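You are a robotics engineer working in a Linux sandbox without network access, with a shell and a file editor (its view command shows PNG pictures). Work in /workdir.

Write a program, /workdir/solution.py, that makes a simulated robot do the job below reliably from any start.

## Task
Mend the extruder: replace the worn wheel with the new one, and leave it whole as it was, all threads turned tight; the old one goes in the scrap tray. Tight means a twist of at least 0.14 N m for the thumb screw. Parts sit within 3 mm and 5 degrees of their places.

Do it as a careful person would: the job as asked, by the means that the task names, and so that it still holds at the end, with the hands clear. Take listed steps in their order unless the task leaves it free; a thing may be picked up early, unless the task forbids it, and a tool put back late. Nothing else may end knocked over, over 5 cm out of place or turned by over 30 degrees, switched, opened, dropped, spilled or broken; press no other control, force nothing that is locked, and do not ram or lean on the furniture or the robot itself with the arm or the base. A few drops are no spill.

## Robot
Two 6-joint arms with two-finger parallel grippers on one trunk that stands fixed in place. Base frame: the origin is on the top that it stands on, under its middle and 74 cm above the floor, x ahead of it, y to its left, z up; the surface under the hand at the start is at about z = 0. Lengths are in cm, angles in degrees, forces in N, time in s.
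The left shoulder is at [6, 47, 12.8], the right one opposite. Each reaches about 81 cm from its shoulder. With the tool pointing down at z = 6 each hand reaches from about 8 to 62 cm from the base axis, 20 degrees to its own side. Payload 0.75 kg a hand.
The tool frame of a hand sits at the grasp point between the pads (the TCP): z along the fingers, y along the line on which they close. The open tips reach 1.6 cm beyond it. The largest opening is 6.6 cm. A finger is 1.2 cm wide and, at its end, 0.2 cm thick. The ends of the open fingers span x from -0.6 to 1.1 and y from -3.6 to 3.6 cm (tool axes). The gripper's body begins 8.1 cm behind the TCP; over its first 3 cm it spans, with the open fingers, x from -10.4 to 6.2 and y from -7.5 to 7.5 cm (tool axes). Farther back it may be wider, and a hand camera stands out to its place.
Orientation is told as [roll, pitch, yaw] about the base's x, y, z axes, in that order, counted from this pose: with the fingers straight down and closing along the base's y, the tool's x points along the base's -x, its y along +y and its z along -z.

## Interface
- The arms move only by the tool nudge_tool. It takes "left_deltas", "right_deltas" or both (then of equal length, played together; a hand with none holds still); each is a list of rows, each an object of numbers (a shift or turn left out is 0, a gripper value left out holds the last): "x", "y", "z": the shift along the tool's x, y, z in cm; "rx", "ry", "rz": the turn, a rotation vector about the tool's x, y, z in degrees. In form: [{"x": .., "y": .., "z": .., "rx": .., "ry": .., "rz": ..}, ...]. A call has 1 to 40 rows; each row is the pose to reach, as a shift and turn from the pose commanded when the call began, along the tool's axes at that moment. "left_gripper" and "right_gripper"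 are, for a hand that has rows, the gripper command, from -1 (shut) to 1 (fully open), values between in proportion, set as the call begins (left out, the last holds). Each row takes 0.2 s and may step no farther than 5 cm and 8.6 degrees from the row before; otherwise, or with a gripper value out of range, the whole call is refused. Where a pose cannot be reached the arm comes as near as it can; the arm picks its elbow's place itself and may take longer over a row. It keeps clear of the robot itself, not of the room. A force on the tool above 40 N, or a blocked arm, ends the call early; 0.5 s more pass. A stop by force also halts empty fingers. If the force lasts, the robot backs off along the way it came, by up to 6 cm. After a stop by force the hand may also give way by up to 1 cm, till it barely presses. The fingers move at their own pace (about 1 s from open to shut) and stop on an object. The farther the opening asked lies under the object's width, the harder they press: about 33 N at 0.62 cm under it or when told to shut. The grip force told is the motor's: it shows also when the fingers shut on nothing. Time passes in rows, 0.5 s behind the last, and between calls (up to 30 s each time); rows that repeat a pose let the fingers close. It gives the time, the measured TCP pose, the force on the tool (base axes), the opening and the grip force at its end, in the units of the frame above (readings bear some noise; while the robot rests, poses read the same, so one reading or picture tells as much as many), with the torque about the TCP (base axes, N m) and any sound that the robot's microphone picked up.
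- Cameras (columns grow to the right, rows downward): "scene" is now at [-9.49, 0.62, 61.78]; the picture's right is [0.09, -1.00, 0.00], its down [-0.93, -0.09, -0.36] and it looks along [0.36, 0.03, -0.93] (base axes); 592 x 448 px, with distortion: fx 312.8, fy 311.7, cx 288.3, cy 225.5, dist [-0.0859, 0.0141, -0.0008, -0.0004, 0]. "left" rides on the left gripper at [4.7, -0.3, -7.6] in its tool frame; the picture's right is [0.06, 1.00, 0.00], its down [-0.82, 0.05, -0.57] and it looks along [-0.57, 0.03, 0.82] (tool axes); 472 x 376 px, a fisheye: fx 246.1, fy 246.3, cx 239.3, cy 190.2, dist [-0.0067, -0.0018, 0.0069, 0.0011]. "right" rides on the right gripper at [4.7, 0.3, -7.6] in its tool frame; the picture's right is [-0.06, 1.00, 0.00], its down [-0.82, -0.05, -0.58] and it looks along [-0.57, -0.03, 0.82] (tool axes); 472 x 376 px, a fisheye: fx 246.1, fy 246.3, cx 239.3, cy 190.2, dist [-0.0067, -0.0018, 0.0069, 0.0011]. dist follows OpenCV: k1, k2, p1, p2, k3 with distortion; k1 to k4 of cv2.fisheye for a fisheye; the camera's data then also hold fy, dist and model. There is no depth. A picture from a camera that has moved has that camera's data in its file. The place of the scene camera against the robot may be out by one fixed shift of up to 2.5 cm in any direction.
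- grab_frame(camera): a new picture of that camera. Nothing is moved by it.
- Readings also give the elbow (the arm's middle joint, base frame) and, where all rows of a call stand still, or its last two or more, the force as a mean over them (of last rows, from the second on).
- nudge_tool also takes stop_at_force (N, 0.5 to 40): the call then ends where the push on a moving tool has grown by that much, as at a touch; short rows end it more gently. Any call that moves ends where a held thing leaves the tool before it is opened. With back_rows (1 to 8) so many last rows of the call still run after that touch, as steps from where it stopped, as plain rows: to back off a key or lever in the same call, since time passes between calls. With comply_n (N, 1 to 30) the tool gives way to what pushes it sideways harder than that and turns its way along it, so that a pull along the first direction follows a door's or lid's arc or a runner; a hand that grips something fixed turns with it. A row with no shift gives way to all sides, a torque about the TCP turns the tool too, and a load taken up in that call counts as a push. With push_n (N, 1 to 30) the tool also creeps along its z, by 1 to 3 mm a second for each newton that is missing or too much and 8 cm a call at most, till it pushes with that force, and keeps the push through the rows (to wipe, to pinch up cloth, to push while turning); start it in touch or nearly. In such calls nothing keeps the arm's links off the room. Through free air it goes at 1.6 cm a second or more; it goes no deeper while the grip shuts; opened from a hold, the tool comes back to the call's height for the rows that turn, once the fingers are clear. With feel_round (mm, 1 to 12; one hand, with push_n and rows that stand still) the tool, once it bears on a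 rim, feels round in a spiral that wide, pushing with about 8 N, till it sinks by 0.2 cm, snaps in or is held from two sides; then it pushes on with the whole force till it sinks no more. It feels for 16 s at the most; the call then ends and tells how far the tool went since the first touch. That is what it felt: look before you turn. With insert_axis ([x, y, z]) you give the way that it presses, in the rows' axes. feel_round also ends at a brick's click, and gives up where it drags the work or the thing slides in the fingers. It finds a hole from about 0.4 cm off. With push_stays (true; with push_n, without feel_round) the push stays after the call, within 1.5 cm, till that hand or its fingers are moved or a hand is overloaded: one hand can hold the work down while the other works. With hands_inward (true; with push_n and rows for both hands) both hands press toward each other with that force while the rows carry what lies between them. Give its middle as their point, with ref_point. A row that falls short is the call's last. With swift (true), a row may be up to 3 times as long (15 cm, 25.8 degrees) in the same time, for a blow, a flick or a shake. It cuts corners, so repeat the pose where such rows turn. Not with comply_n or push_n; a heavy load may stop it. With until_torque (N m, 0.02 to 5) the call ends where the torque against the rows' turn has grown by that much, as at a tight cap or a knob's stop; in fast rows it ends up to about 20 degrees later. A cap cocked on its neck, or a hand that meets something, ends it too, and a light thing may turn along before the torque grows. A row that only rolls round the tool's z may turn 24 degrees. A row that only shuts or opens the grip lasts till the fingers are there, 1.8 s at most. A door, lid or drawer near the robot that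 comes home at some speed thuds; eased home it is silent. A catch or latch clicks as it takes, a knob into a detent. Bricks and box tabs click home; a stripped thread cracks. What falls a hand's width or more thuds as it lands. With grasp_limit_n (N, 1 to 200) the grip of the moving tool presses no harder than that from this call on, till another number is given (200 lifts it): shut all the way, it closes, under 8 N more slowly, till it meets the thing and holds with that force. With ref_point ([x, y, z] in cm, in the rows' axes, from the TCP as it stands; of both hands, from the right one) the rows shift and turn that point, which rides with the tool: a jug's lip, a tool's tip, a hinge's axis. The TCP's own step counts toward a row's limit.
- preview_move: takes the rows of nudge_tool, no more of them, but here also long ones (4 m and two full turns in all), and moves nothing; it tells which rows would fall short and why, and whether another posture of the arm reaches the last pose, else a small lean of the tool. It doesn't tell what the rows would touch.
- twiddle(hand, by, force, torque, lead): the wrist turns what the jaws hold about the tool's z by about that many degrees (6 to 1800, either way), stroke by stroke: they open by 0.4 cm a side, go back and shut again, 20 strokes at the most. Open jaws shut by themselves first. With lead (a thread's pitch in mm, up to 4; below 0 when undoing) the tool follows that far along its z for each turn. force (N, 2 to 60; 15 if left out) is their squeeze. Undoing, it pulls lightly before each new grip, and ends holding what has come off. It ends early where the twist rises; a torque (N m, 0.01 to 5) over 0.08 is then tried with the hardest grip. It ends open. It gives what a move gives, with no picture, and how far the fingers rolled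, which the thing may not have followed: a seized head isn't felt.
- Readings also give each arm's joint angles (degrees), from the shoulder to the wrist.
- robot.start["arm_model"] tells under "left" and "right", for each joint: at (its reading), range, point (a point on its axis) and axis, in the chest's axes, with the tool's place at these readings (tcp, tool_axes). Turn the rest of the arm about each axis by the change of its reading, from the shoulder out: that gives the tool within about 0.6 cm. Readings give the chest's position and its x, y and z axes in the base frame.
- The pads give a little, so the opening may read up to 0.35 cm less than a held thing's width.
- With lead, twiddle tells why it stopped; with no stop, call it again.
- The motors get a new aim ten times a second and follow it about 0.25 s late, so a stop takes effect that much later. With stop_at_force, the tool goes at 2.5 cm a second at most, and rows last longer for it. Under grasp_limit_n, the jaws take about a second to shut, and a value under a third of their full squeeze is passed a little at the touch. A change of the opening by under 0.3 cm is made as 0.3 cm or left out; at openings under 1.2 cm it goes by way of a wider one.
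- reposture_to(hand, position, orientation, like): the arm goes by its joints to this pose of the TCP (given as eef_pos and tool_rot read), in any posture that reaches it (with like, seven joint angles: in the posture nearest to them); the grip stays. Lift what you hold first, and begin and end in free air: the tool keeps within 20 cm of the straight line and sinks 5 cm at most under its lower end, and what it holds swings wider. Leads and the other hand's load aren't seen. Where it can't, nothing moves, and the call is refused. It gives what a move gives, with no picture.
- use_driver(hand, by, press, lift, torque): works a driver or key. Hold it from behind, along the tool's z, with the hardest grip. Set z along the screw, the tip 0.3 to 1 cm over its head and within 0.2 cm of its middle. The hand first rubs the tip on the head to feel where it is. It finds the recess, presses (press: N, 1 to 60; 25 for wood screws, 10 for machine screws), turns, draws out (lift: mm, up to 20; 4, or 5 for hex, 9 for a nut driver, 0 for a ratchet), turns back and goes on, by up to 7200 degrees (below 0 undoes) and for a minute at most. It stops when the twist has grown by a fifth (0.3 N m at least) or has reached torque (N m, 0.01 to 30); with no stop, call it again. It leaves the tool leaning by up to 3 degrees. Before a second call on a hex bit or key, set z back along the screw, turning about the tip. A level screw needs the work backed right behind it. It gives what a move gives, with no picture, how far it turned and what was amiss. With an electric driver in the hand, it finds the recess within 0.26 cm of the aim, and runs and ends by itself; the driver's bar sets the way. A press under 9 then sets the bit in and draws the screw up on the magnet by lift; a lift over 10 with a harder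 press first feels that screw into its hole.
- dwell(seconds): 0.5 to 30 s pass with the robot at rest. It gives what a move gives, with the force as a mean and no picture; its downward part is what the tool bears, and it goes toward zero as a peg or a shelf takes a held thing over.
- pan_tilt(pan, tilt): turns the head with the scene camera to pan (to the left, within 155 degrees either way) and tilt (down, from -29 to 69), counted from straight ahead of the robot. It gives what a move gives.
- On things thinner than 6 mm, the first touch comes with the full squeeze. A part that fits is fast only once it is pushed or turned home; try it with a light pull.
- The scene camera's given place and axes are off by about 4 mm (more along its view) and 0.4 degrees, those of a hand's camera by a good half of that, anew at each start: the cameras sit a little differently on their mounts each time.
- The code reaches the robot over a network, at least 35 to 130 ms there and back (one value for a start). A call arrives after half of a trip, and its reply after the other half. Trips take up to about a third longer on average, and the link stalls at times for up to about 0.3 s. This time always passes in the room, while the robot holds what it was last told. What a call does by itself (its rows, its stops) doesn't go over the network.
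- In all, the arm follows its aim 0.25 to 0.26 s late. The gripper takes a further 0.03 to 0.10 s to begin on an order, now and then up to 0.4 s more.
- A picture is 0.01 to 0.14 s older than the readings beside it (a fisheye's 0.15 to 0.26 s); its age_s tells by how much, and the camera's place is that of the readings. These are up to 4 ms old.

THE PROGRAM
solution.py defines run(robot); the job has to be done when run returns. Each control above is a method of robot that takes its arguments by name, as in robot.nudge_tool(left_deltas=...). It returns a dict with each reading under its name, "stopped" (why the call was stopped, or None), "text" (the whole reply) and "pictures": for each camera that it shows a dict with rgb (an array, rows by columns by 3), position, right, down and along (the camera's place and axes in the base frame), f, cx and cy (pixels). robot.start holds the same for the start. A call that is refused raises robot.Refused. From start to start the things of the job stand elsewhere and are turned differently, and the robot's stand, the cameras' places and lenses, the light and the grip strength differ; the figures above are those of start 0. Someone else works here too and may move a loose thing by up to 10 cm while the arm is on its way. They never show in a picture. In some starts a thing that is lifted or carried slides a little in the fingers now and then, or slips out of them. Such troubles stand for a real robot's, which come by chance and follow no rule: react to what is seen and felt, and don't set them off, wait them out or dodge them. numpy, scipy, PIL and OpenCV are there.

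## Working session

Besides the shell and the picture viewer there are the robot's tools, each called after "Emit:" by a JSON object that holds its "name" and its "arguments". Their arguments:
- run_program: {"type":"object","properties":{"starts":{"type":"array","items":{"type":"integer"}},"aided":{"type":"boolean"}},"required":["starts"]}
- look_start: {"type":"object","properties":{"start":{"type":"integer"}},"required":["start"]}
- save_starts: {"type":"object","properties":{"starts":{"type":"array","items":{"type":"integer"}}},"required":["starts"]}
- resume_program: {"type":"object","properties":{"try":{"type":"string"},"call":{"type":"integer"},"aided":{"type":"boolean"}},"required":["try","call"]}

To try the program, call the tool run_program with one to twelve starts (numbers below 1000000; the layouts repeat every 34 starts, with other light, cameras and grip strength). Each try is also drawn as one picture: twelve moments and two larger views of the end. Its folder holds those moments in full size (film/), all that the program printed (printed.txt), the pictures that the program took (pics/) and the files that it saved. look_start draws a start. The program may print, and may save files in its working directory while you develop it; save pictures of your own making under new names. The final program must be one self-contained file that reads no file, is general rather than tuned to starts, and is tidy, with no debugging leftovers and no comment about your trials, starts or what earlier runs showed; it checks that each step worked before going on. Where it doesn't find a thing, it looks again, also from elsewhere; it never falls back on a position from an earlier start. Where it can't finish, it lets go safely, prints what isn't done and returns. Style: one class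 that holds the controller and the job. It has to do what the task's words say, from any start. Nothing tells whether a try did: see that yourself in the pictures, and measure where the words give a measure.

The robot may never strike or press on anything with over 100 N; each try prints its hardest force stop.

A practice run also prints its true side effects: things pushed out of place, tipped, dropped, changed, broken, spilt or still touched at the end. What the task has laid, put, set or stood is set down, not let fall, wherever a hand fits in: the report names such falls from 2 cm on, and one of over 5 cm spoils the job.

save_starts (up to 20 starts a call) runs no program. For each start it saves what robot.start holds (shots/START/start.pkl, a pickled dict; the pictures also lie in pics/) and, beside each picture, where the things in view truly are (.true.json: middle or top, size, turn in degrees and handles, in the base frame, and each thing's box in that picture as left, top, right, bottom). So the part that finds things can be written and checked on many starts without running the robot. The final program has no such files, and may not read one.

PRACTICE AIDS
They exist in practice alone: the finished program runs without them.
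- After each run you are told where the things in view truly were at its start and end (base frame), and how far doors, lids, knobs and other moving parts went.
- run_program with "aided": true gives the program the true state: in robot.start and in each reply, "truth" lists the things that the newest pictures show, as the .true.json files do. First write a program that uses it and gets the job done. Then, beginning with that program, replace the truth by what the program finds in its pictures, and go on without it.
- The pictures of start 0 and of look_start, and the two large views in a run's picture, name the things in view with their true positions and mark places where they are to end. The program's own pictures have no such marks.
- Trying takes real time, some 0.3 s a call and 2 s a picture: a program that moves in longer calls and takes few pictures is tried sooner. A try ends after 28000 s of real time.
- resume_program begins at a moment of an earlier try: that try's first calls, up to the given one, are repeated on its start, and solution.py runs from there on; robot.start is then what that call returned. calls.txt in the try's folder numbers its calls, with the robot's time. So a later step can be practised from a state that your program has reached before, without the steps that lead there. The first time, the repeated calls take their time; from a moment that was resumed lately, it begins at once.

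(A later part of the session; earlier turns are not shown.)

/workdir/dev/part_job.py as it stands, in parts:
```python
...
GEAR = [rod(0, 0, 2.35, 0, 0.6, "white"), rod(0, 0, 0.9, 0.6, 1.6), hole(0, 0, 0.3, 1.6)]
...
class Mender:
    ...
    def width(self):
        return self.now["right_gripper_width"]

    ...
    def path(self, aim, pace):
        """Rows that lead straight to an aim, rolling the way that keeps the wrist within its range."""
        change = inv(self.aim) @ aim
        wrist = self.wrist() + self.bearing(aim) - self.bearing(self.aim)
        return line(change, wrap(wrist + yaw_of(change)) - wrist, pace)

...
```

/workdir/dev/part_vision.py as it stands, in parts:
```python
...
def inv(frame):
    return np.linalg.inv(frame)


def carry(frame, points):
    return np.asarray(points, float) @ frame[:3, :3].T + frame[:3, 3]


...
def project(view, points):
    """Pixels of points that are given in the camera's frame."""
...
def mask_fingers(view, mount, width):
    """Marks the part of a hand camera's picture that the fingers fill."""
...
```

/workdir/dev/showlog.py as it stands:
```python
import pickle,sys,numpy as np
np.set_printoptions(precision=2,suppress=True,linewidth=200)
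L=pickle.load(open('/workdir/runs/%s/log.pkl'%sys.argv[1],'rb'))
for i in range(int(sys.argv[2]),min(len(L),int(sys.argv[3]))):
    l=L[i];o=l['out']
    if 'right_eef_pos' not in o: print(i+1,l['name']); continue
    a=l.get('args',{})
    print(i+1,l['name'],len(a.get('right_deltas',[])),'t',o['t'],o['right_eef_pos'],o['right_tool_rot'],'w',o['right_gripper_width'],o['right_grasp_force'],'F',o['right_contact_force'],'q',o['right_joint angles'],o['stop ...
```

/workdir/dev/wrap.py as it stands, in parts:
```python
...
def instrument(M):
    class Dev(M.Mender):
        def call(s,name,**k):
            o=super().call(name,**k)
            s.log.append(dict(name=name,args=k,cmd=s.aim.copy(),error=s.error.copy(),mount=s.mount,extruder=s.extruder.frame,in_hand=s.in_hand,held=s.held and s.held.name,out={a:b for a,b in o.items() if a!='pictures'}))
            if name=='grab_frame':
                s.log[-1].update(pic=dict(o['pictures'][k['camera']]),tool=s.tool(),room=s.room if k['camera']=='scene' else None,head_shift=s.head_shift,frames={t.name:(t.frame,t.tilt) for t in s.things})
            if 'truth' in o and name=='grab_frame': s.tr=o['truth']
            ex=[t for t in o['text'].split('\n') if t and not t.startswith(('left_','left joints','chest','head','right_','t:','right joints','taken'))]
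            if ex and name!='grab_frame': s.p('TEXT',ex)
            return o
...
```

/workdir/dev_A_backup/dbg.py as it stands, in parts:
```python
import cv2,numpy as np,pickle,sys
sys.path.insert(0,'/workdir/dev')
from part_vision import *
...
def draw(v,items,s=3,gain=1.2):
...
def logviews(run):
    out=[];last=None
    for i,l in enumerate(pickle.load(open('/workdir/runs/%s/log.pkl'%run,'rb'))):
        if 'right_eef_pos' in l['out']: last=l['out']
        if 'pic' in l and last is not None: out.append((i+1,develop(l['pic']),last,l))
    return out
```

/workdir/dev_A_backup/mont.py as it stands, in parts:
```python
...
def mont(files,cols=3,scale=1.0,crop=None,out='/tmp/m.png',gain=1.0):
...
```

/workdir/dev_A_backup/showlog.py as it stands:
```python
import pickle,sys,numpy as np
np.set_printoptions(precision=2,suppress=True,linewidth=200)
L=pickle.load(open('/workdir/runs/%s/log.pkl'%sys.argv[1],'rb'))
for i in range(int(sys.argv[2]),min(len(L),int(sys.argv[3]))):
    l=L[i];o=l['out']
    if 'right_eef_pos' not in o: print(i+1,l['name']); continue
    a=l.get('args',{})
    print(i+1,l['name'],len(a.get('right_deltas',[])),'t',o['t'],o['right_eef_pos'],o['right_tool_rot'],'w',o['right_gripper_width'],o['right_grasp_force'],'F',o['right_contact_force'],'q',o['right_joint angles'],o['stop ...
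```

```bash
cd /workdir; sed -i "s/'head','right_','t:'/'head','right_','t:','stops so far'/" dev/wrap.py; python3 dev/showlog.py 034_start6 536 542; echo; python3 dev/showlog.py 034_start26 124 133; python3 dev/showlog.py 034_start26 514 519;  python3 dev/showlog.py 034_start26 599 603; echo; python3 dev/showlog.py 034_start33 150 158;echo;  python3 dev/showlog.py 034_start27 102 116; ls runs/034_start27/pics | sed -n 20,50p | tr '\n' ' '
```

```text
537 nudge_tool 2 t 685.4 [11.49, -10.23, 11.07] [0.8, 1.1, -15.2] w 1.84 33.1 F [0.4, 2.4, 3.5] q [81.0, 5.8, 0.0, 105.7, 1.1, 67.5, 95.7] 
538 nudge_tool 2 t 686.4 [11.5, -10.22, 11.06] [0.2, 1.3, -46.8] w 1.84 33.2 F [0.6, 5.1, 4.0] q [81.0, 5.8, 0.0, 105.7, 1.1, 67.5, 127.4] 
539 nudge_tool 2 t 687.5 [11.53, -10.19, 11.06] [-0.6, 1.3, -79.2] w 1.84 32.8 F [1.5, 3.0, 4.1] q [80.9, 5.8, 0.0, 105.8, 1.1, 67.4, 159.6] 
540 nudge_tool 1 t 688.5 [11.54, -10.27, 11.04] [-0.6, 1.1, -79.9] w 3.25 0.1 F [0.0, -2.4, 0.7] q [80.9, 5.8, 0.0, 105.8, 1.1, 67.6, 160.4] 
541 nudge_tool 17 t 691.1 [14.21, -9.29, 11.12] [0.2, -4.2, 56.3] w 3.25 0.1 F [0.5, 1.1, -0.3] q [78.4, 6.4, 0.0, 104.8, -1.6, 64.9, 22.7] stopped in row 10 (right hand): the force on the tool passed its limit at 61 N (the readings are from after the stop); the commanded pose is now the measured one
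542 nudge_tool 3 t 692.3 [14.26, -9.58, 15.6] [-0.4, -3.9, 55.5] w 3.25 0.1 F [0.2, -0.3, -2.4] q [78.5, 3.8, 0.0, 99.3, -1.9, 73.5, 23.5] 

125 nudge_tool 1 t 187.8 [12.2, -1.5, 11.51] [0.9, 0.4, -116.6] w 3.23 0.0 F [-0.2, 1.8, 1.3] q [82.7, 21.9, 0.0, 81.6, -1.1, 76.4, -160.5] 
126 nudge_tool 17 t 191.8 [12.1, -1.73, 11.5] [0.9, -0.8, -76.1] w 3.23 0.1 F [0.6, 6.5, -0.3] q [82.8, 21.8, 0.0, 81.7, -1.2, 76.9, 159.2] 
127 nudge_tool 2 t 192.8 [12.09, -1.69, 11.54] [0.9, -0.7, -76.7] w 3.23 0.1 F [-1.3, -4.0, -0.8] q [82.8, 21.8, 0.0, 81.6, -1.1, 76.9, 159.7] 
128 nudge_tool 2 t 193.7 [12.21, -1.43, 11.57] [1.0, -0.5, -76.2] w 3.23 0.0 F [-0.8, -5.5, -0.3] q [82.7, 22.1, 0.0, 81.1, -1.1, 76.9, 159.1] 
129 nudge_tool 2 t 194.7 [12.27, -1.43, 11.41] [1.1, -0.7, -76.2] w 3.23 0.0 F [0.7, 1.6, 2.0] q [82.7, 22.3, 0.0, 81.1, -1.3, 76.9, 159.2] 
130 nudge_tool 2 t 195.7 [12.24, -1.7, 11.15] [0.9, -1.2, -76.2] w 3.23 0.2 F [0.5, 1.3, 2.0] q [82.7, 22.3, 0.0, 81.6, -1.3, 76.9, 159.2] 
131 nudge_tool 2 t 201.4 [12.15, -1.61, 11.12] [0.7, -1.0, -77.0] w 2.05 33.1 F [0.0, 4.5, 0.0] q [82.7, 22.4, 0.0, 81.5, -1.0, 76.8, 159.9] 
132 nudge_tool 17 t 204.9 [10.18, -2.58, 11.21] [3.3, -0.4, 173.0] w 0.0 22.8 F [-1.4, 0.6, 0.5] q [84.4, 21.8, 0.0, 82.3, 0.4, 79.2, -88.7] stopped in row 15 (right hand): the force on the tool passed its limit at 48 N (the readings are from after the stop); the commanded pose is now the measured one
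133 nudge_tool 3 t 206.1 [10.46, -2.66, 15.4] [4.4, -0.2, 172.0] w 0.0 23.2 F [0.2, -0.6, -1.9] q [84.1, 21.0, 0.0, 75.5, 0.3, 87.9, -88.0] 
515 nudge_tool 2 t 628.2 [12.28, -10.73, 11.1] [0.3, -1.2, -46.1] w 1.86 33.0 F [1.8, -0.5, 10.0] q [80.8, 6.0, 0.0, 105.4, -1.2, 69.1, 127.3] 
516 nudge_tool 2 t 629.2 [12.25, -10.75, 11.1] [0.8, -0.9, -77.9] w 1.86 33.0 F [1.2, 1.7, 9.3] q [80.8, 6.0, 0.0, 105.4, -1.1, 69.1, 159.0] 
517 nudge_tool 1 t 630.1 [12.24, -10.76, 11.1] [0.8, -0.9, -78.7] w 3.27 0.0 F [-0.1, 1.1, 0.5] q [80.8, 6.0, 0.0, 105.5, -1.1, 69.1, 159.9] 
518 nudge_tool 16 t 632.4 [14.95, -9.76, 11.26] [-2.1, -3.8, 55.1] w 3.27 0.1 F [0.1, 3.9, 0.4] q [78.3, 6.6, 0.0, 104.4, -3.7, 66.4, 24.6] stopped in row 9 (right hand): the force on the tool passed its limit at 57 N (the readings are from after the stop); the commanded pose is now the measured one
519 nudge_tool 3 t 633.5 [15.01, -9.96, 15.42] [-2.5, -3.2, 54.4] w 3.27 0.1 F [-0.3, -0.4, -2.7] q [78.2, 4.4, 0.0, 98.9, -3.7, 74.9, 24.7] 
600 grab_frame
601 nudge_tool 2 t 721.2 [12.23, -1.43, 11.21] [-1.2, 0.4, 87.8] w 3.23 0.0 F [-0.3, 0.8, 2.8] q [82.7, 22.4, 0.0, 81.2, -1.3, 76.7, -4.8] 
602 nudge_tool 8 t 723.7 [9.04, -2.16, 11.0] [0.1, -3.8, -124.1] w 3.31 0.4 F [0.5, -0.4, 0.0] q [85.3, 22.6, 0.0, 81.5, 1.8, 79.3, -151.0] stopped in row 8 (right hand): the force on the tool passed its limit at 47 N (the readings are from after the stop); the commanded pose is now the measured one
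603 nudge_tool 3 t 725.0 [9.11, -1.96, 15.52] [0.6, -4.2, -124.0] w 3.31 0.1 F [1.0, 0.0, -2.7] q [85.4, 21.8, 0.0, 73.9, 1.6, 88.2, -150.8] 

151 nudge_tool 16 t 198.2 [11.93, -0.52, 11.37] [4.1, -0.1, -73.9] w 3.25 0.1 F [0.5, 4.6, 0.0] q [84.4, 22.8, 0.0, 80.4, -4.0, 75.4, 159.2] 
152 nudge_tool 3 t 199.3 [11.92, -0.75, 10.81] [3.9, -0.3, -74.3] w 3.25 0.0 F [0.0, 1.8, 2.3] q [84.3, 22.8, 0.0, 81.5, -3.9, 74.5, 159.6] 
153 nudge_tool 2 t 200.8 [11.93, -0.78, 10.69] [3.9, -0.3, -74.3] w 1.84 32.9 F [-1.0, 1.9, 8.2] q [84.3, 22.8, 0.0, 81.7, -3.9, 74.3, 159.5] 
154 nudge_tool 17 t 204.8 [11.83, -0.76, 10.73] [2.9, 2.2, -115.2] w 1.84 33.1 F [-1.2, -2.8, 7.9] q [84.3, 22.8, 0.0, 81.6, -3.7, 74.4, -159.5] 
155 nudge_tool 1 t 205.7 [11.95, -0.74, 10.72] [3.3, 2.4, -114.4] w 3.23 0.1 F [0.0, 0.6, 1.7] q [84.3, 22.8, 0.0, 81.6, -4.0, 74.3, -160.2] 
156 nudge_tool 17 t 209.7 [15.0, -1.86, 10.59] [5.8, -3.4, -73.0] w 3.15 0.1 F [14.4, -22.7, 12.8] q [81.6, 22.9, 0.0, 82.0, -6.9, 75.8, 156.1] 
157 nudge_tool 4 t 211.0 [15.03, -1.99, 10.61] [5.8, -3.4, -74.4] w 3.23 0.1 F [-0.2, 0.1, 1.8] q [81.5, 22.8, 0.0, 82.1, -6.8, 75.9, 157.4] stopped in row 4 (right hand): the force on the tool passed its limit at 45 N (the readings are from after the stop); the commanded pose is now the measured one
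158 nudge_tool 3 t 212.1 [14.83, -2.13, 14.58] [5.6, -4.1, -74.8] w 3.23 0.0 F [-0.6, -0.2, -2.7] q [81.8, 21.4, 0.0, 76.6, -6.7, 83.6, 157.2] 

103 nudge_tool 3 t 150.8 [11.89, -1.76, 11.71] [3.4, 1.2, 86.9] w 3.25 0.0 F [0.4, -1.4, 0.6] q [81.1, 22.3, 0.0, 80.4, 3.4, 78.9, -6.4] 
104 grab_frame
105 nudge_tool 2 t 152.0 [11.86, -1.92, 11.05] [3.4, 1.3, 86.8] w 3.25 0.1 F [0.9, 1.4, 2.3] q [81.1, 22.4, 0.0, 81.7, 3.4, 77.7, -6.4] 
106 nudge_tool 3 t 153.1 [11.96, -1.93, 11.0] [3.7, 1.3, 86.9] w 3.25 0.1 F [0.2, 5.0, -1.1] q [80.9, 22.4, 0.0, 81.8, 3.6, 77.6, -6.9] 
107 nudge_tool 2 t 154.1 [11.95, -1.99, 11.18] [3.7, 1.1, 86.7] w 3.25 0.2 F [0.6, 6.4, -0.7] q [80.9, 22.1, 0.0, 81.9, 3.6, 77.6, -6.6] 
108 nudge_tool 9 t 156.5 [12.02, -2.15, 11.22] [-3.7, -0.2, -79.5] w 3.25 0.1 F [1.2, 5.6, -0.6] q [80.8, 21.7, 0.0, 82.4, 3.5, 77.3, 159.4] 
109 nudge_tool 2 t 157.4 [12.06, -2.03, 11.33] [-3.6, 0.0, -80.0] w 3.25 0.0 F [-1.3, -4.9, -0.5] q [80.8, 21.7, 0.0, 82.2, 3.5, 77.2, 160.0] 
110 nudge_tool 2 t 158.5 [12.08, -1.9, 11.42] [-3.6, -0.1, -79.8] w 3.25 0.1 F [-0.1, -5.6, -1.2] q [80.8, 22.0, 0.0, 81.5, 3.4, 77.7, 159.9] 
111 nudge_tool 2 t 159.4 [11.94, -1.89, 11.25] [-3.6, 0.0, -79.7] w 3.25 0.0 F [0.6, 1.4, 2.5] q [81.0, 22.1, 0.0, 81.8, 3.4, 77.3, 159.9] 
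112 nudge_tool 2 t 160.4 [11.9, -2.0, 10.94] [-3.8, -0.6, -79.5] w 3.25 0.0 F [0.1, -2.3, 0.9] q [81.1, 22.4, 0.0, 81.9, 3.4, 77.6, 159.8] 
113 nudge_tool 2 t 161.6 [11.96, -2.0, 10.91] [-3.6, -0.7, -79.8] w 2.42 33.0 F [0.8, 3.6, 0.3] q [81.0, 22.4, 0.0, 81.8, 3.3, 77.6, 160.1] 
114 nudge_tool 1 t 162.9 [11.88, -2.05, 10.95] [-3.7, -0.9, -79.3] w 3.22 0.0 F [0.0, -0.1, 1.8] q [81.1, 22.4, 0.0, 81.8, 3.3, 77.8, 159.7] 
115 nudge_tool 3 t 164.1 [11.84, -1.74, 14.87] [-4.0, -1.9, -79.2] w 3.22 0.0 F [0.1, 0.1, -2.4] q [81.3, 22.3, 0.0, 74.4, 3.1, 86.4, 160.2] 
116 grab_frame
028_right.png 031_right.json 031_right.png 085_right.json 085_right.png 087_right.json 087_right.png 098_right.json 098_right.png 101_right.json 101_right.png 123_right.json 123_right.png 126_right.json 126_right.png 139_right.json 139_right.png 144_right.json 144_right.png 147_right.json 147_right.png 198_right.json 198_right.png 200_right.json 200_right.png 224_right.json 224_right.png 226_right.json 226_right.png 252_right.json 252_right.png 
```

```bash
cd /workdir; grep -v "stops so far" runs/034_start9/detail.txt | sed -n '/fit the right screw/,$p' | cut -c1-230 | head -80; grep -v "stops so far" runs/034_start33/detail.txt | grep -A6 -E "take off the gear|fit the gear" | cut -c1-230;  grep -v "stops so far" runs/034_start33/detail.txt | grep -E "choose|let go" | cut -c1-200
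```

```text
 397   476 ===== fit the right screw
 400   479 orient screw block [-0.13  2.39 15.99] err [ 0.3  -0.97  1.17 -2.61 -0.28 -2.22] fit 1.00 132
 402   481 orient screw block [-0.11  3.08  7.07] err [ 0.89 -0.18  0.51 -3.21  0.28 -1.32] fit 1.00 90
 406   485 close right screw 1.85 32.7 moved [ 0.05 -0.04 -0.05] F [ 0.26 -0.17  5.32]
 407   486   step [  5.93 -15.73   1.61] miss [-0.19 -0.27 -0.21] F [-0.4  0.6 -4.3]
 408   487   step [  5.92 -15.73   2.67] miss [-0.19 -0.26 -0.26] F [-0.3  1.  -3.5]
 409   487 choose [ 12.13 -10.57  12.68] yaw 90 axis [ 0.  0. -1.] cost 0.0 crowd 0.0 strain 0.0 2 options 0.0 s
 412   491 orient extruder [ 0.63 -4.03 16.07] err [ 0.81  0.3  -0.11 -3.43  0.46 -0.93] fit 1.00 217 load [ 0.62 -4.16 12.88] TRUE [ 0.6 -4.3 12.2] 23.0 4 bridge TRUE [0.  0.  8.7] -90.0 0
 416   494 orient extruder [-0.09 -4.32 13.49] err [ 0.83  0.47 -0.3  -3.48  0.62 -0.98] fit 1.00 199 load [-0.17 -4.56 10.31] TRUE [-0.1 -4.7  9.6] 25.0 6 bridge TRUE [0.  0.  8.7] -90.0 0
 422   500   step [ 0.07 -4.5  10.18] miss [-0.08 -0.09 -0.28] F [1.5 0.9 9.1]
 422   500 press -> 10.18 floor 9.15
 426   503 orient extruder [ 0.05 -4.23 13.6 ] err [ 0.86  0.38 -0.16 -3.49  0.47 -0.83] fit 0.99 203 load [-0.03 -4.45 10.41] TRUE [ 0.  -4.6  9.7] 24.0 8 bridge TRUE [0.  0.  8.7] -90.0 0
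 429   506   step [ 0.06 -4.58 10.21] miss [-0.05 -0.01 -0.15] F [-0.4 -1.3  0.7]
 430   507   step [ 0.07 -4.6  10.16] miss [-0.06  0.   -0.25] F [-0.1 -0.4  8.2]
 430   507 press -> 10.16 floor 9.15
 434   510 orient extruder [ 0.07 -4.61 13.51] err [ 0.81  0.5  -0.28 -3.49  0.58 -0.9 ] fit 0.99 196 load [-0.01 -4.83 10.32] TRUE [ 0.1 -5.   9.7] 25.0 8 bridge TRUE [0.  0.  8.7] -90.0 0
 437   513   step [ 0.02 -4.59 10.13] miss [-0.01 -0.12 -0.17] F [1.7 0.9 8.5]
 438   514   step [-0.01 -4.44 10.1 ] miss [ 0.02 -0.24 -0.28] F [ 1.7  3.9 12.1]
 438   514 press -> 10.11 floor 9.15
 442   517 orient extruder [ 0.07 -4.15 13.66] err [ 0.88  0.43 -0.22 -3.5   0.64 -0.83] fit 0.99 204 load [-0.   -4.37 10.48] TRUE [ 0.1 -4.5 11.1] 24.0 12 bridge TRUE [0.  0.  8.7] -90.0 0
 448   523   step [-0.03 -4.45 10.11] miss [ 0.03 -0.03 -0.14] F [0.2 5.9 0.5]
 449   524   step [-0.04 -4.42 10.11] miss [ 0.03 -0.04 -0.3 ] F [0.4 5.3 2.5]
 450   525   step [-0.07 -4.28 10.06] miss [ 0.08 -0.16 -0.25] F [0.2 2.9 9.4]
 450   525 press -> 10.06 floor 9.15
 453   527 orient extruder [ 0.14 -4.43 13.48] err [ 0.89  0.44 -0.33 -3.52  0.64 -0.79] fit 1.00 201 load [ 0.07 -4.68 10.3 ] TRUE [ 0.2 -5.  11. ] 26.0 16 bridge TRUE [0.  0.  8.7] -90.0 0
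 454   528   step [ 0.17 -4.61 10.11] miss [-0.04  0.01 -0.11] F [-0.5  0.8  8.1]
 455   529   step [ 0.18 -4.55 10.08] miss [-0.05 -0.04 -0.27] F [0.4 1.7 8.9]
 455   529 press -> 10.08 floor 9.15
 458   531 orient extruder [-0.01 -4.37 13.78] err [ 0.89  0.38 -0.1  -3.56  0.37 -0.77] fit 1.00 205 load [-0.09 -4.57 10.6 ] TRUE [ 0.  -4.9 11.3] 26.0 19 bridge TRUE [0.  0.  8.7] -90.0 0
 464   537   step [-0.02 -4.72 10.07] miss [-0.09  0.11 -0.05] F [-0.1  0.3  1.7]
 465   538   step [-0.02 -4.56  9.8 ] miss [-0.09 -0.02 -0.04] F [0.4 1.2 5.3]
 466   539   step [ 0.04 -4.62  9.65] miss [-0.14  0.03 -0.15] F [ 1.  -1.2  6.1]
 467   540   step [-0.19 -4.66  9.38] miss [ 0.08  0.07 -0.03] F [ 1.  -1.2  5.1]
 468   541   step [-0.31 -4.68  9.24] miss [ 0.18  0.09 -0.15] F [ 0.  -3.   8.9]
 469   542   step [-0.25 -4.35  9.06] miss [ 0.12 -0.24 -0.13] F [-1.3 -2.4 11.7]
 469   542 press -> 9.07 floor 9.15
 470   543   step [-0.26 -4.15  8.96] miss [ 0.   -0.17 -0.2 ] F [-1.3  0.1 11.6]
 471   544   step [-0.24 -4.11  8.91] miss [-0.01 -0.2  -0.25] F [-1.4  1.9 18.9]
 471   544 press -> 8.92 floor 8.30
 471   544 TROUBLE the right screw does not go down to its seat
 472   545   step [ 0.01 -4.68  9.1 ] miss [-0.01  0.05  0.62] F [-0.1  0.8 -1.7]
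 473   546   step [ 0.08 -4.67 10.13] miss [-0.07  0.07 -0.24] F [ 0.   0.6 -3.7]
 474   547   step [ 0.14 -4.65 11.21] miss [-0.13  0.05 -0.28] F [-0.7  0.5 -3. ]
 476   548 choose [ 12.13 -10.57  12.68] yaw 90 axis [ 0.  0. -1.] cost 0.0 crowd 0.0 strain 0.0 2 options 0.0 s
 478   549 orient extruder [ 0.13 -4.47 15.59] err [ 0.93  0.39 -0.2  -3.56  0.53 -0.84] fit 0.99 210 load [ 0.04 -4.75 12.41] TRUE [ 0.1 -5.6 13.7] 17.0 60 bridge TRUE [ 0.  -0.7  9.2] -92.0 6
 482   552 orient extruder [ 0.09 -4.36 13.59] err [ 0.87  0.6  -0.5  -3.5   0.83 -0.84] fit 1.00 201 load [ 0.01 -4.59 10.4 ] TRUE [ 0.1 -5.5 11.7] 18.0 59 bridge TRUE [ 0.  -0.7  9.2] -92.0 6
 483   554   step [-0.01 -4.58 10.1 ] miss [-0.   -0.04  0.01] F [-0.3  0.2  1.1]
 484   554   step [ 0.03 -4.48  9.91] miss [-0.02 -0.09 -0.12] F [1.1 4.8 0.6]
 485   556   step [ 0.02 -4.58  9.77] miss [-0.   -0.01 -0.15] F [0.  1.5 0.9]
 486   556   step [ 0.02 -4.58  9.54] miss [-0.   -0.01 -0.07] F [ 0.3 -0.9  0.1]
 487   557   step [-0.2  -4.69  9.22] miss [0.18 0.09 0.02] F [0.2 0.1 1.4]
 488   558   step [ 0.02 -4.69  8.94] miss [-0.03  0.09 -0.01] F [-1.1 -2.7  5. ]
 488   558 press -> 8.94 floor 9.15
 489   559   step [ 0.06 -4.59  8.89] miss [-0.04 -0.09 -0.26] F [-1.1 -0.1 14.2]
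 489   559 press -> 8.89 floor 8.30
 490   560 let go right screw [ 0.  -4.6  8.6]
 490   560 ===== fit the left screw
 493   563 orient screw block [-0.18 -2.44 16.28] err [ 0.08 -0.43  0.6  -2.46  0.54 -4.32] fit 0.88 142
 495   565 orient screw block [-0.27 -2.09  6.95] err [ 0.79 -0.69  0.82 -2.88  0.33 -3.52] fit 0.95 139
 499   570 close left screw 1.85 33.1 moved [ 0.    0.   -0.01] F [-0.48 -1.45  1.77]
 500   571   step [  5.92 -20.47   1.73] miss [-0.18 -0.31 -0.33] F [-0.4  0.9 -4. ]
 501   572   step [  5.88 -20.51   2.86] miss [-0.13 -0.27 -0.33] F [ 0.8  0.6 -3.8]
 502   572 choose [12.04 -1.34 12.49] yaw 90 axis [-0.01 -0.01 -1.  ] cost 0.0 crowd 0.0 strain 0.0 2 options 0.0 s
 505   576 orient extruder [ 0.51  5.27 15.96] err [ 0.83 -0.06  0.53 -3.44 -0.05 -1.17] fit 0.97 127 load [ 0.6   5.09 12.96] TRUE [ 0.5  5.1 12.9] 25.0 2 bridge TRUE [ 0.  -0.6  9.2] -92.0 6
 509   579 orient extruder [-0.06  5.06 13.34] err [ 0.93  0.5  -0.39 -3.56  0.6  -0.85] fit 0.98 130 load [-0.04  4.79 10.34] TRUE [-0.1  4.7 10.3] 28.0 0 bridge TRUE [ 0.  -0.6  9.2] -92.0 4
 512   582   step [ 0.1   4.61 10.21] miss [-0.09  0.01 -0.19] F [1.1 1.3 1.3]
 513   583   step [ 0.1   4.59 10.01] miss [-0.1   0.02 -0.1 ] F [-0.3  0.5  1.4]
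 514   584   step [0.06 4.44 9.63] miss [-0.06  0.16  0.09] F [0.5 0.3 1.2]
 515   585   step [0.06 4.5  9.58] miss [-0.04  0.1  -0.25] F [-0.2 -4.8  5. ]
 516   586   step [0.01 4.63 9.56] miss [ 0.   -0.02 -0.28] F [ 0.1 -3.3  7.9]
 516   586 press -> 9.56 floor 9.15
 519   588 orient extruder [-0.16  4.74 13.23] err [ 0.93  0.4  -0.19 -3.51  0.46 -0.91] fit 1.00 133 load [-0.17  4.46 10.23] TRUE [-0.2  4.4 10.2] 29.0 1 bridge TRUE [-0.1 -0.3  9.2] -91.0 3
 525   595   step [ 0.06  4.45 10.12] miss [-0.05  0.14  0.01] F [0.8 0.4 1.1]
 526   596   step [0.06 4.53 9.85] miss [-0.06  0.07 -0.03] F [0.8 0.6 1.9]
 527   597   step [0.06 4.51 9.25] miss [-0.06  0.07  0.3 ] F [-0.1 -1.4 -0.3]
 528   598   step [0.05 4.5  9.  ] miss [-0.05  0.08 -0.05] F [0.9 1.1 1.5]
 528   598 press -> 9.00 floor 9.15
 529   598   step [-0.01  4.54  8.63] miss [ 0.05 -0.04  0.06] F [ 1.   7.9 -0.3]
 530   600   step [-0.01  4.54  8.63] miss [ 0.05 -0.03 -0.3 ] F [0.5 6.2 3. ]
 531   601   step [-0.02  4.54  8.62] miss [ 0.06 -0.03 -0.29] F [-1.  -1.2  7.3]
 336   424 ===== take off the gear
 339   428 orient extruder [-0.33  0.39 16.55] err [ 0.5  -0.46 -0.48  3.94  1.77 -0.31] fit 0.99 287
 341   429 orient extruder [-0.02  0.82 14.3 ] err [ 0.52 -0.23 -0.88  3.9   2.12 -0.41] fit 0.97 225
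 347   436 close gear 1.68 32.9 moved [ 0.05  0.03 -0.02] F [ 0.65 -5.45 -0.27]
 348   437   step [0.01 0.03 7.58] miss [-0.01 -0.05  0.23] F [ 1.4 -4.7 -4.3]
 349   438   step [0.01 0.01 8.2 ] miss [-0.02 -0.03  0.18] F [ 0.4 -7.6 -5.9]
 350   439   step [-0.09  0.13  9.43] miss [ 0.08 -0.1  -0.44] F [ 0.2  0.8 -3.8]
--
 503   544 ===== fit the gear
 504   544 choose [ 20.  -33.7   2.4] yaw 90 axis [ 0.  0. -1.] cost 0.0 crowd 0.0 strain 0.7 120 options 0.0 s
 507   548 sight gear 0.95 [  9.   -27.99   0.  ] TRUE [  8.3 -28.7   0. ] -92.0 0
 509   550 refine gear [  9.43 -28.17   0.  ] -0.0 0.34 31 in hand [ 0.49 -0.17  7.42] was [0.33 0.26 7.41] TRUE [  8.3 -28.7   0. ] -92.0 0
 513   553 refine gear [  9.59 -28.14   0.  ] -0.0 0.32 27 in hand [ 0.24 -0.07  4.54] was [0.27 0.09 4.54] TRUE [  8.3 -28.7   0. ] -92.0 0
 517   558 TROUBLE stopped in row 2 (right hand): the force on the tool passed its limit at 40 N (the readings are from after the stop); the commanded pose is now the measured one
 519   559 choose [ 19.71 -33.26   2.4 ] yaw 105 axis [ 0. -0. -1.] cost 0.5 crowd 0.0 strain 0.6 120 options 0.0 s
  85   128 choose [ 16.23 -20.86   5.  ] yaw 90 axis [ 0.  0. -1.] cost 0.0 crowd 0.0 strain 0.0 2 options 0.0 s
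 134   174 let go right screw [  5.99 -15.79   0.6 ]
 230   322 choose [ 16.3  -25.64   5.11] yaw 90 axis [ 0.  0. -1.] cost 0.0 crowd 0.0 strain 0.0 2 options 0.0 s
 313   399 let go left screw [  6.   -20.59   0.6 ]
 326   412 choose [  4.07 -21.67   1.8 ] yaw 90 axis [ 0.  0. -1.] cost 8.9 crowd 0.0 strain 0.0 1040 options 0.0 s
 336   424 let go bridge [ -6.29 -16.44  -0.06]
 352   440 choose [ 20.04 -33.67   2.33] yaw 90 axis [ 0. -0. -1.] cost 15.1 crowd 0.0 strain 0.7 1040 options 0.0 s
 363   454 let go gear [  9.94 -28.37   0.26]
 384   476 choose [10.19 12.39  2.95] yaw 45 axis [ 0.35  0.35 -0.87] cost 10.8 crowd 0.0 strain 1.4 108 options 0.0 s
 397   490 let go worn wheel [-0.13 18.34  0.55]
 455   490 choose [  1.38 -13.01   1.9 ] yaw -15 axis [-0.48  0.13 -0.87] cost 18.5 crowd 0.6 strain 0.0 120 options 0.5 s
 478   516 choose [10.23 -4.57 11.04] yaw 90 axis [-0.   -0.5  -0.87] cost 0.0 crowd 1.5 strain 1.6 2 options 0.0 s
 503   544 let go new wheel [0.  0.  5.4]
 504   544 choose [ 20.  -33.7   2.4] yaw 90 axis [ 0.  0. -1.] cost 0.0 crowd 0.0 strain 0.7 120 options 0.0 s
 519   559 choose [ 19.71 -33.26   2.4 ] yaw 105 axis [ 0. -0. -1.] cost 0.5 crowd 0.0 strain 0.6 120 options 0.0 s
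 534   576 choose [ 19.55 -33.28   2.4 ] yaw 90 axis [-0. -0. -1.] cost 0.0 crowd 0.0 strain 0.7 120 options 0.0 s
 550   595 choose [ 19.62 -33.27   2.4 ] yaw 90 axis [ 0. -0. -1.] cost 0.0 crowd 0.0 strain 0.7 120 options 0.0 s
```

```bash
cd /workdir; cat > /tmp/a.py <<'E'
import sys,json,glob,os; sys.path.insert(0,'/workdir/dev')
from dbg import *
from part_job import *
ims=[]
for run,idx in (('034_start9',(402,412,416,442,453,478)),('034_start33',(507,509,513))):
    for i,v,o,l in logviews(run):
        if i in idx:
            mask_fingers(v,l['mount'],o['right_gripper_width']); v.camera=l['tool']@l['mount']
            im=draw(v,[(GEAR,inv(v.camera)@l['frames']['gear'][0])] if '33' in run else [],2,1.3); cv2.putText(im,str(i),(210,130),0,1,(255,255,0),2)
            ims.append(im[100:600,200:760])
mont(ims,3,1)
E
python3 /tmp/a.py
```

```text
(no output)
```

View /tmp/m.png

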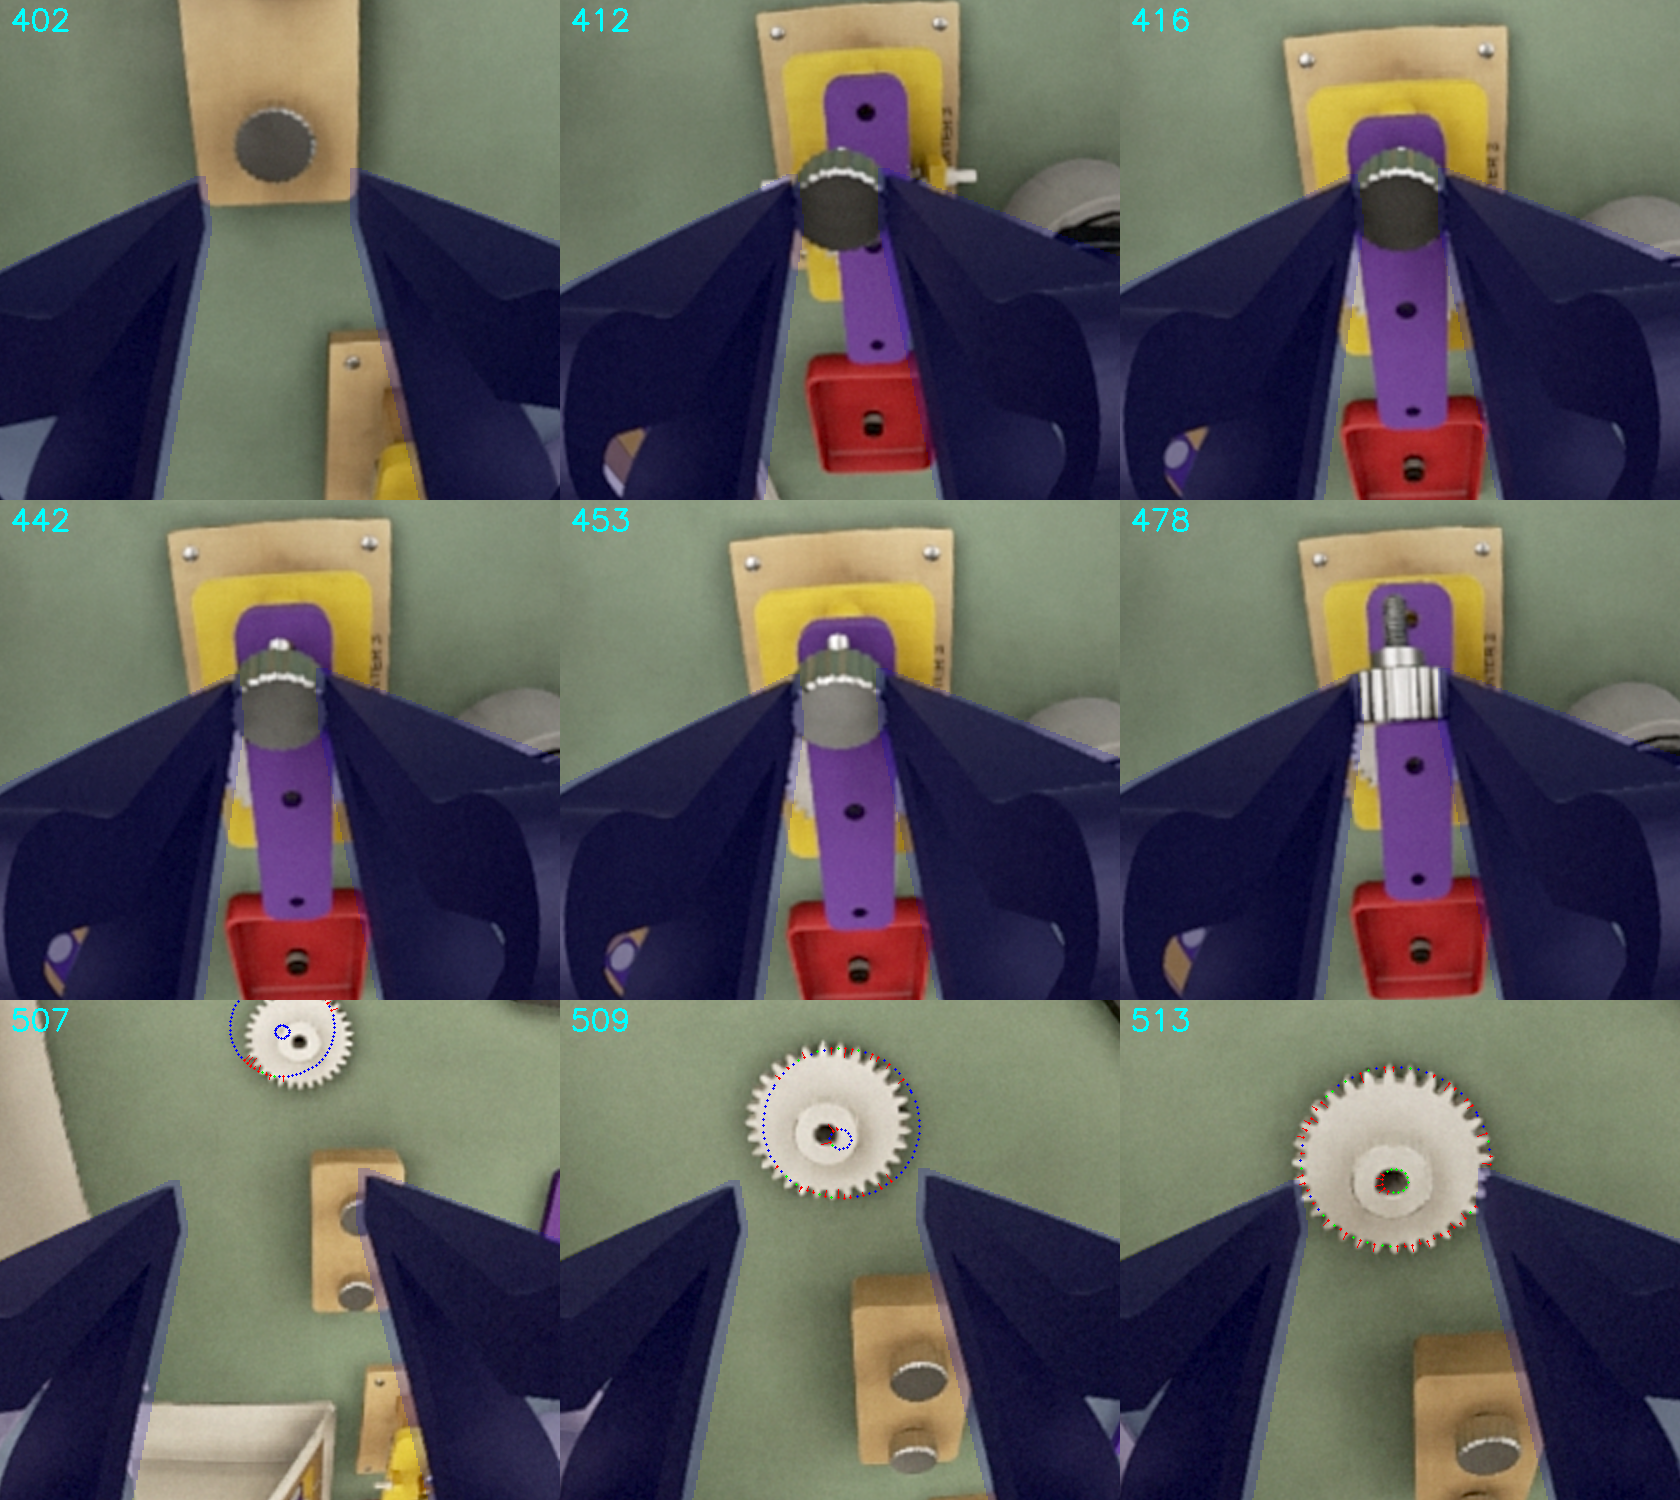

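```bash
cd /workdir; cat > /tmp/scan.py <<'E'
import re,glob,sys,numpy as np
np.set_printoptions(precision=2,suppress=True,linewidth=200)
for f in sorted(glob.glob('runs/%s_start*/detail.txt'%sys.argv[1])):
    stage='';seen=set();row=[]
    for l in open(f):
        if '=====' in l: stage=l.split('=====')[1].strip()
        m=re.search(r'orient (\w+).*?load \[(.*?)\] TRUE \[(.*?)\] (\S+) (\S+)',l)
        if m and stage not in seen:
            a,b=(np.array(x.split(),float) for x in m.group(2,3))
            if m.group(1)=='screw': b=b-(6,-18,0)
            seen.add(stage); d=b-a
            if float(m.group(5))>=10: d[2]-={'s':1.3,'w':.8,'g':.8,'b':.4}[stage.split()[-1][0]]
            row.append('%s %.1f %.1f %.1f/%s'%(''.join(w[0] for w in stage.split() if w!='the'),*d,m.group(5)))
    print(f.split('/')[1],' | '.join(row))
E
python3 /tmp/scan.py '03[24]'
```

```text
032_start1 tors -0.2 -0.0 0.1/2 | tols 0.2 -0.5 0.2/2 | fnw 0.0 0.2 -0.1/1 | fg 0.1 0.0 0.0/1 | fb -0.0 0.0 -0.0/1 | frs -0.1 0.0 -0.0/1 | fls -0.1 0.2 -0.0/1
032_start22 tors 0.0 0.1 0.1/1 | tols 0.2 -0.5 0.3/1 | fnw 0.0 0.0 -0.1/1 | fg 0.0 0.1 0.0/1 | fb -0.1 -0.1 0.1/1 | frs -0.1 0.2 -0.0/1 | fls -0.0 0.2 -0.0/1
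032_start24 tors -0.1 -0.0 0.1/1 | tols -0.4 -0.4 0.2/1 | fnw 0.0 0.0 -0.0/1 | fg -0.0 0.0 -0.0/1 | fb 0.0 0.1 -0.1/1 | frs -0.1 0.2 -0.1/0 | fls -0.0 0.3 -0.2/1
032_start33 tors -0.1 -0.1 0.2/1 | tols -0.3 -0.7 0.2/1
034_start10 tors 0.1 -0.0 0.1/0 | tols -0.1 -0.8 0.2/1 | fnw 0.0 0.0 0.0/0 | fg 0.0 0.0 0.0/1 | fb 0.0 -0.0 0.0/1 | frs -0.1 -0.0 0.0/1 | fls 0.1 0.2 0.1/0
034_start16 tors 0.1 -0.0 0.2/1 | tols -0.5 -0.6 0.2/1 | fnw -0.1 0.0 -0.0/0 | fg 0.0 -0.1 0.1/2 | fb -0.0 -0.1 0.0/0 | frs -0.0 0.0 -0.0/2 | fls -0.0 0.1 0.0/2
034_start26 tors -0.1 0.2 0.2/1 | tols -0.1 -0.4 0.2/1 | fnw -0.0 0.1 -0.1/1 | fg -0.0 0.2 0.1/1 | fb -0.1 -0.1 0.1/1 | frs -0.1 0.3 -0.1/1 | fls 0.0 0.1 -0.1/0
034_start27 tors -0.0 0.1 0.2/1 | fnw 0.0 0.1 0.0/1 | fg -0.1 0.1 0.1/2 | fb 0.0 -0.0 0.1/0 | frs -0.0 0.0 0.0/2
034_start3 tors -0.0 0.0 0.1/1 | tols 0.1 -0.2 0.3/2 | fnw 0.0 -0.1 0.0/1 | fg 0.0 0.1 -0.1/0 | fb -0.0 -0.2 0.1/1 | frs 0.0 0.1 0.0/0 | fls -0.0 0.3 -0.0/1
034_start33 tors -0.1 0.0 0.1/1 | tols -0.1 -0.8 0.2/2 | fnw 0.0 -0.0 -0.2/1
034_start6 tors -0.1 0.1 0.2/1 | tols -0.1 -0.6 0.2/1 | fnw -0.1 0.0 0.0/0 | fg 0.0 -0.0 0.0/1 | fb 0.0 -0.1 0.0/0 | frs -0.0 -0.1 -0.0/1 | fls 0.0 0.0 -0.1/2
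034_start9 tors 0.0 0.0 0.2/1 | tols -0.0 -0.7 0.2/1 | fnw 0.0 0.0 -0.1/0 | fg 0.0 0.1 0.0/0 | fb 0.0 -0.0 0.1/1 | frs -0.0 -0.1 -0.7/4 | fls -0.1 0.0 -0.1/2
```

```bash
cd /workdir; cat > /tmp/data.py <<'E'
import sys,json,glob,os; sys.path.insert(0,'/workdir/dev')
from dbg import *
from part_job import *
def targets():
    for run in sorted(os.listdir('/workdir/runs')):
        if run[:3]!='033': continue
        for i,v,o,l in logviews(run):
            if 'target' in l:
                mask_fingers(v,l['mount'],o['right_gripper_width']); v.camera=l['tool']@l['mount']
                t,lean,h=l['target']; p=carry(l['extruder'],np.array(t['centre'])-(12,-6,0))
                yield run[9:],i,v,l,t,lean,h,p
def helds(runs='03[24]'):
    for run in sorted(glob.glob('/workdir/runs/%s_*'%runs)):
        run=os.path.basename(run)
        for i,v,o,l in logviews(run):
            if l['held'] and l['args']['camera']=='right':
                mask_fingers(v,l['mount'],o['right_gripper_width']); v.camera=l['tool']@l['mount']
                yield run,i,v,l
def crop(v,p,r=45,s=2,im=None):
    c=project(v,carry(inv(v.camera),p))[0]
    if im is None: im=np.asarray(v.lens['rgb'])[:,:,::-1].copy()
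    k=im.shape[1]/472
    return cv2.resize(cv2.getRectSubPix(im,(int(2*r*k),int(2*r*k)),tuple(map(float,(c+.5)*k-.5))),(int(2*r*s),int(2*r*s)),interpolation=cv2.INTER_CUBIC)
def label(im,t): cv2.putText(im,t,(2,12),0,.42,(0,255,255),1); return im
E
cat > /tmp/a.py <<'E'
from data import *
ims=[]
for run,i,v,l,t,lean,h,p in targets():
    if t['name']=='thumb screw': ims.append(label(crop(v,p),'%s %d t%d l%d h%d'%(run,i,t['tilt'],lean,h)))
print(len(ims)); mont(ims,10,1)
E
python3 /tmp/a.py
```

```text
70
```

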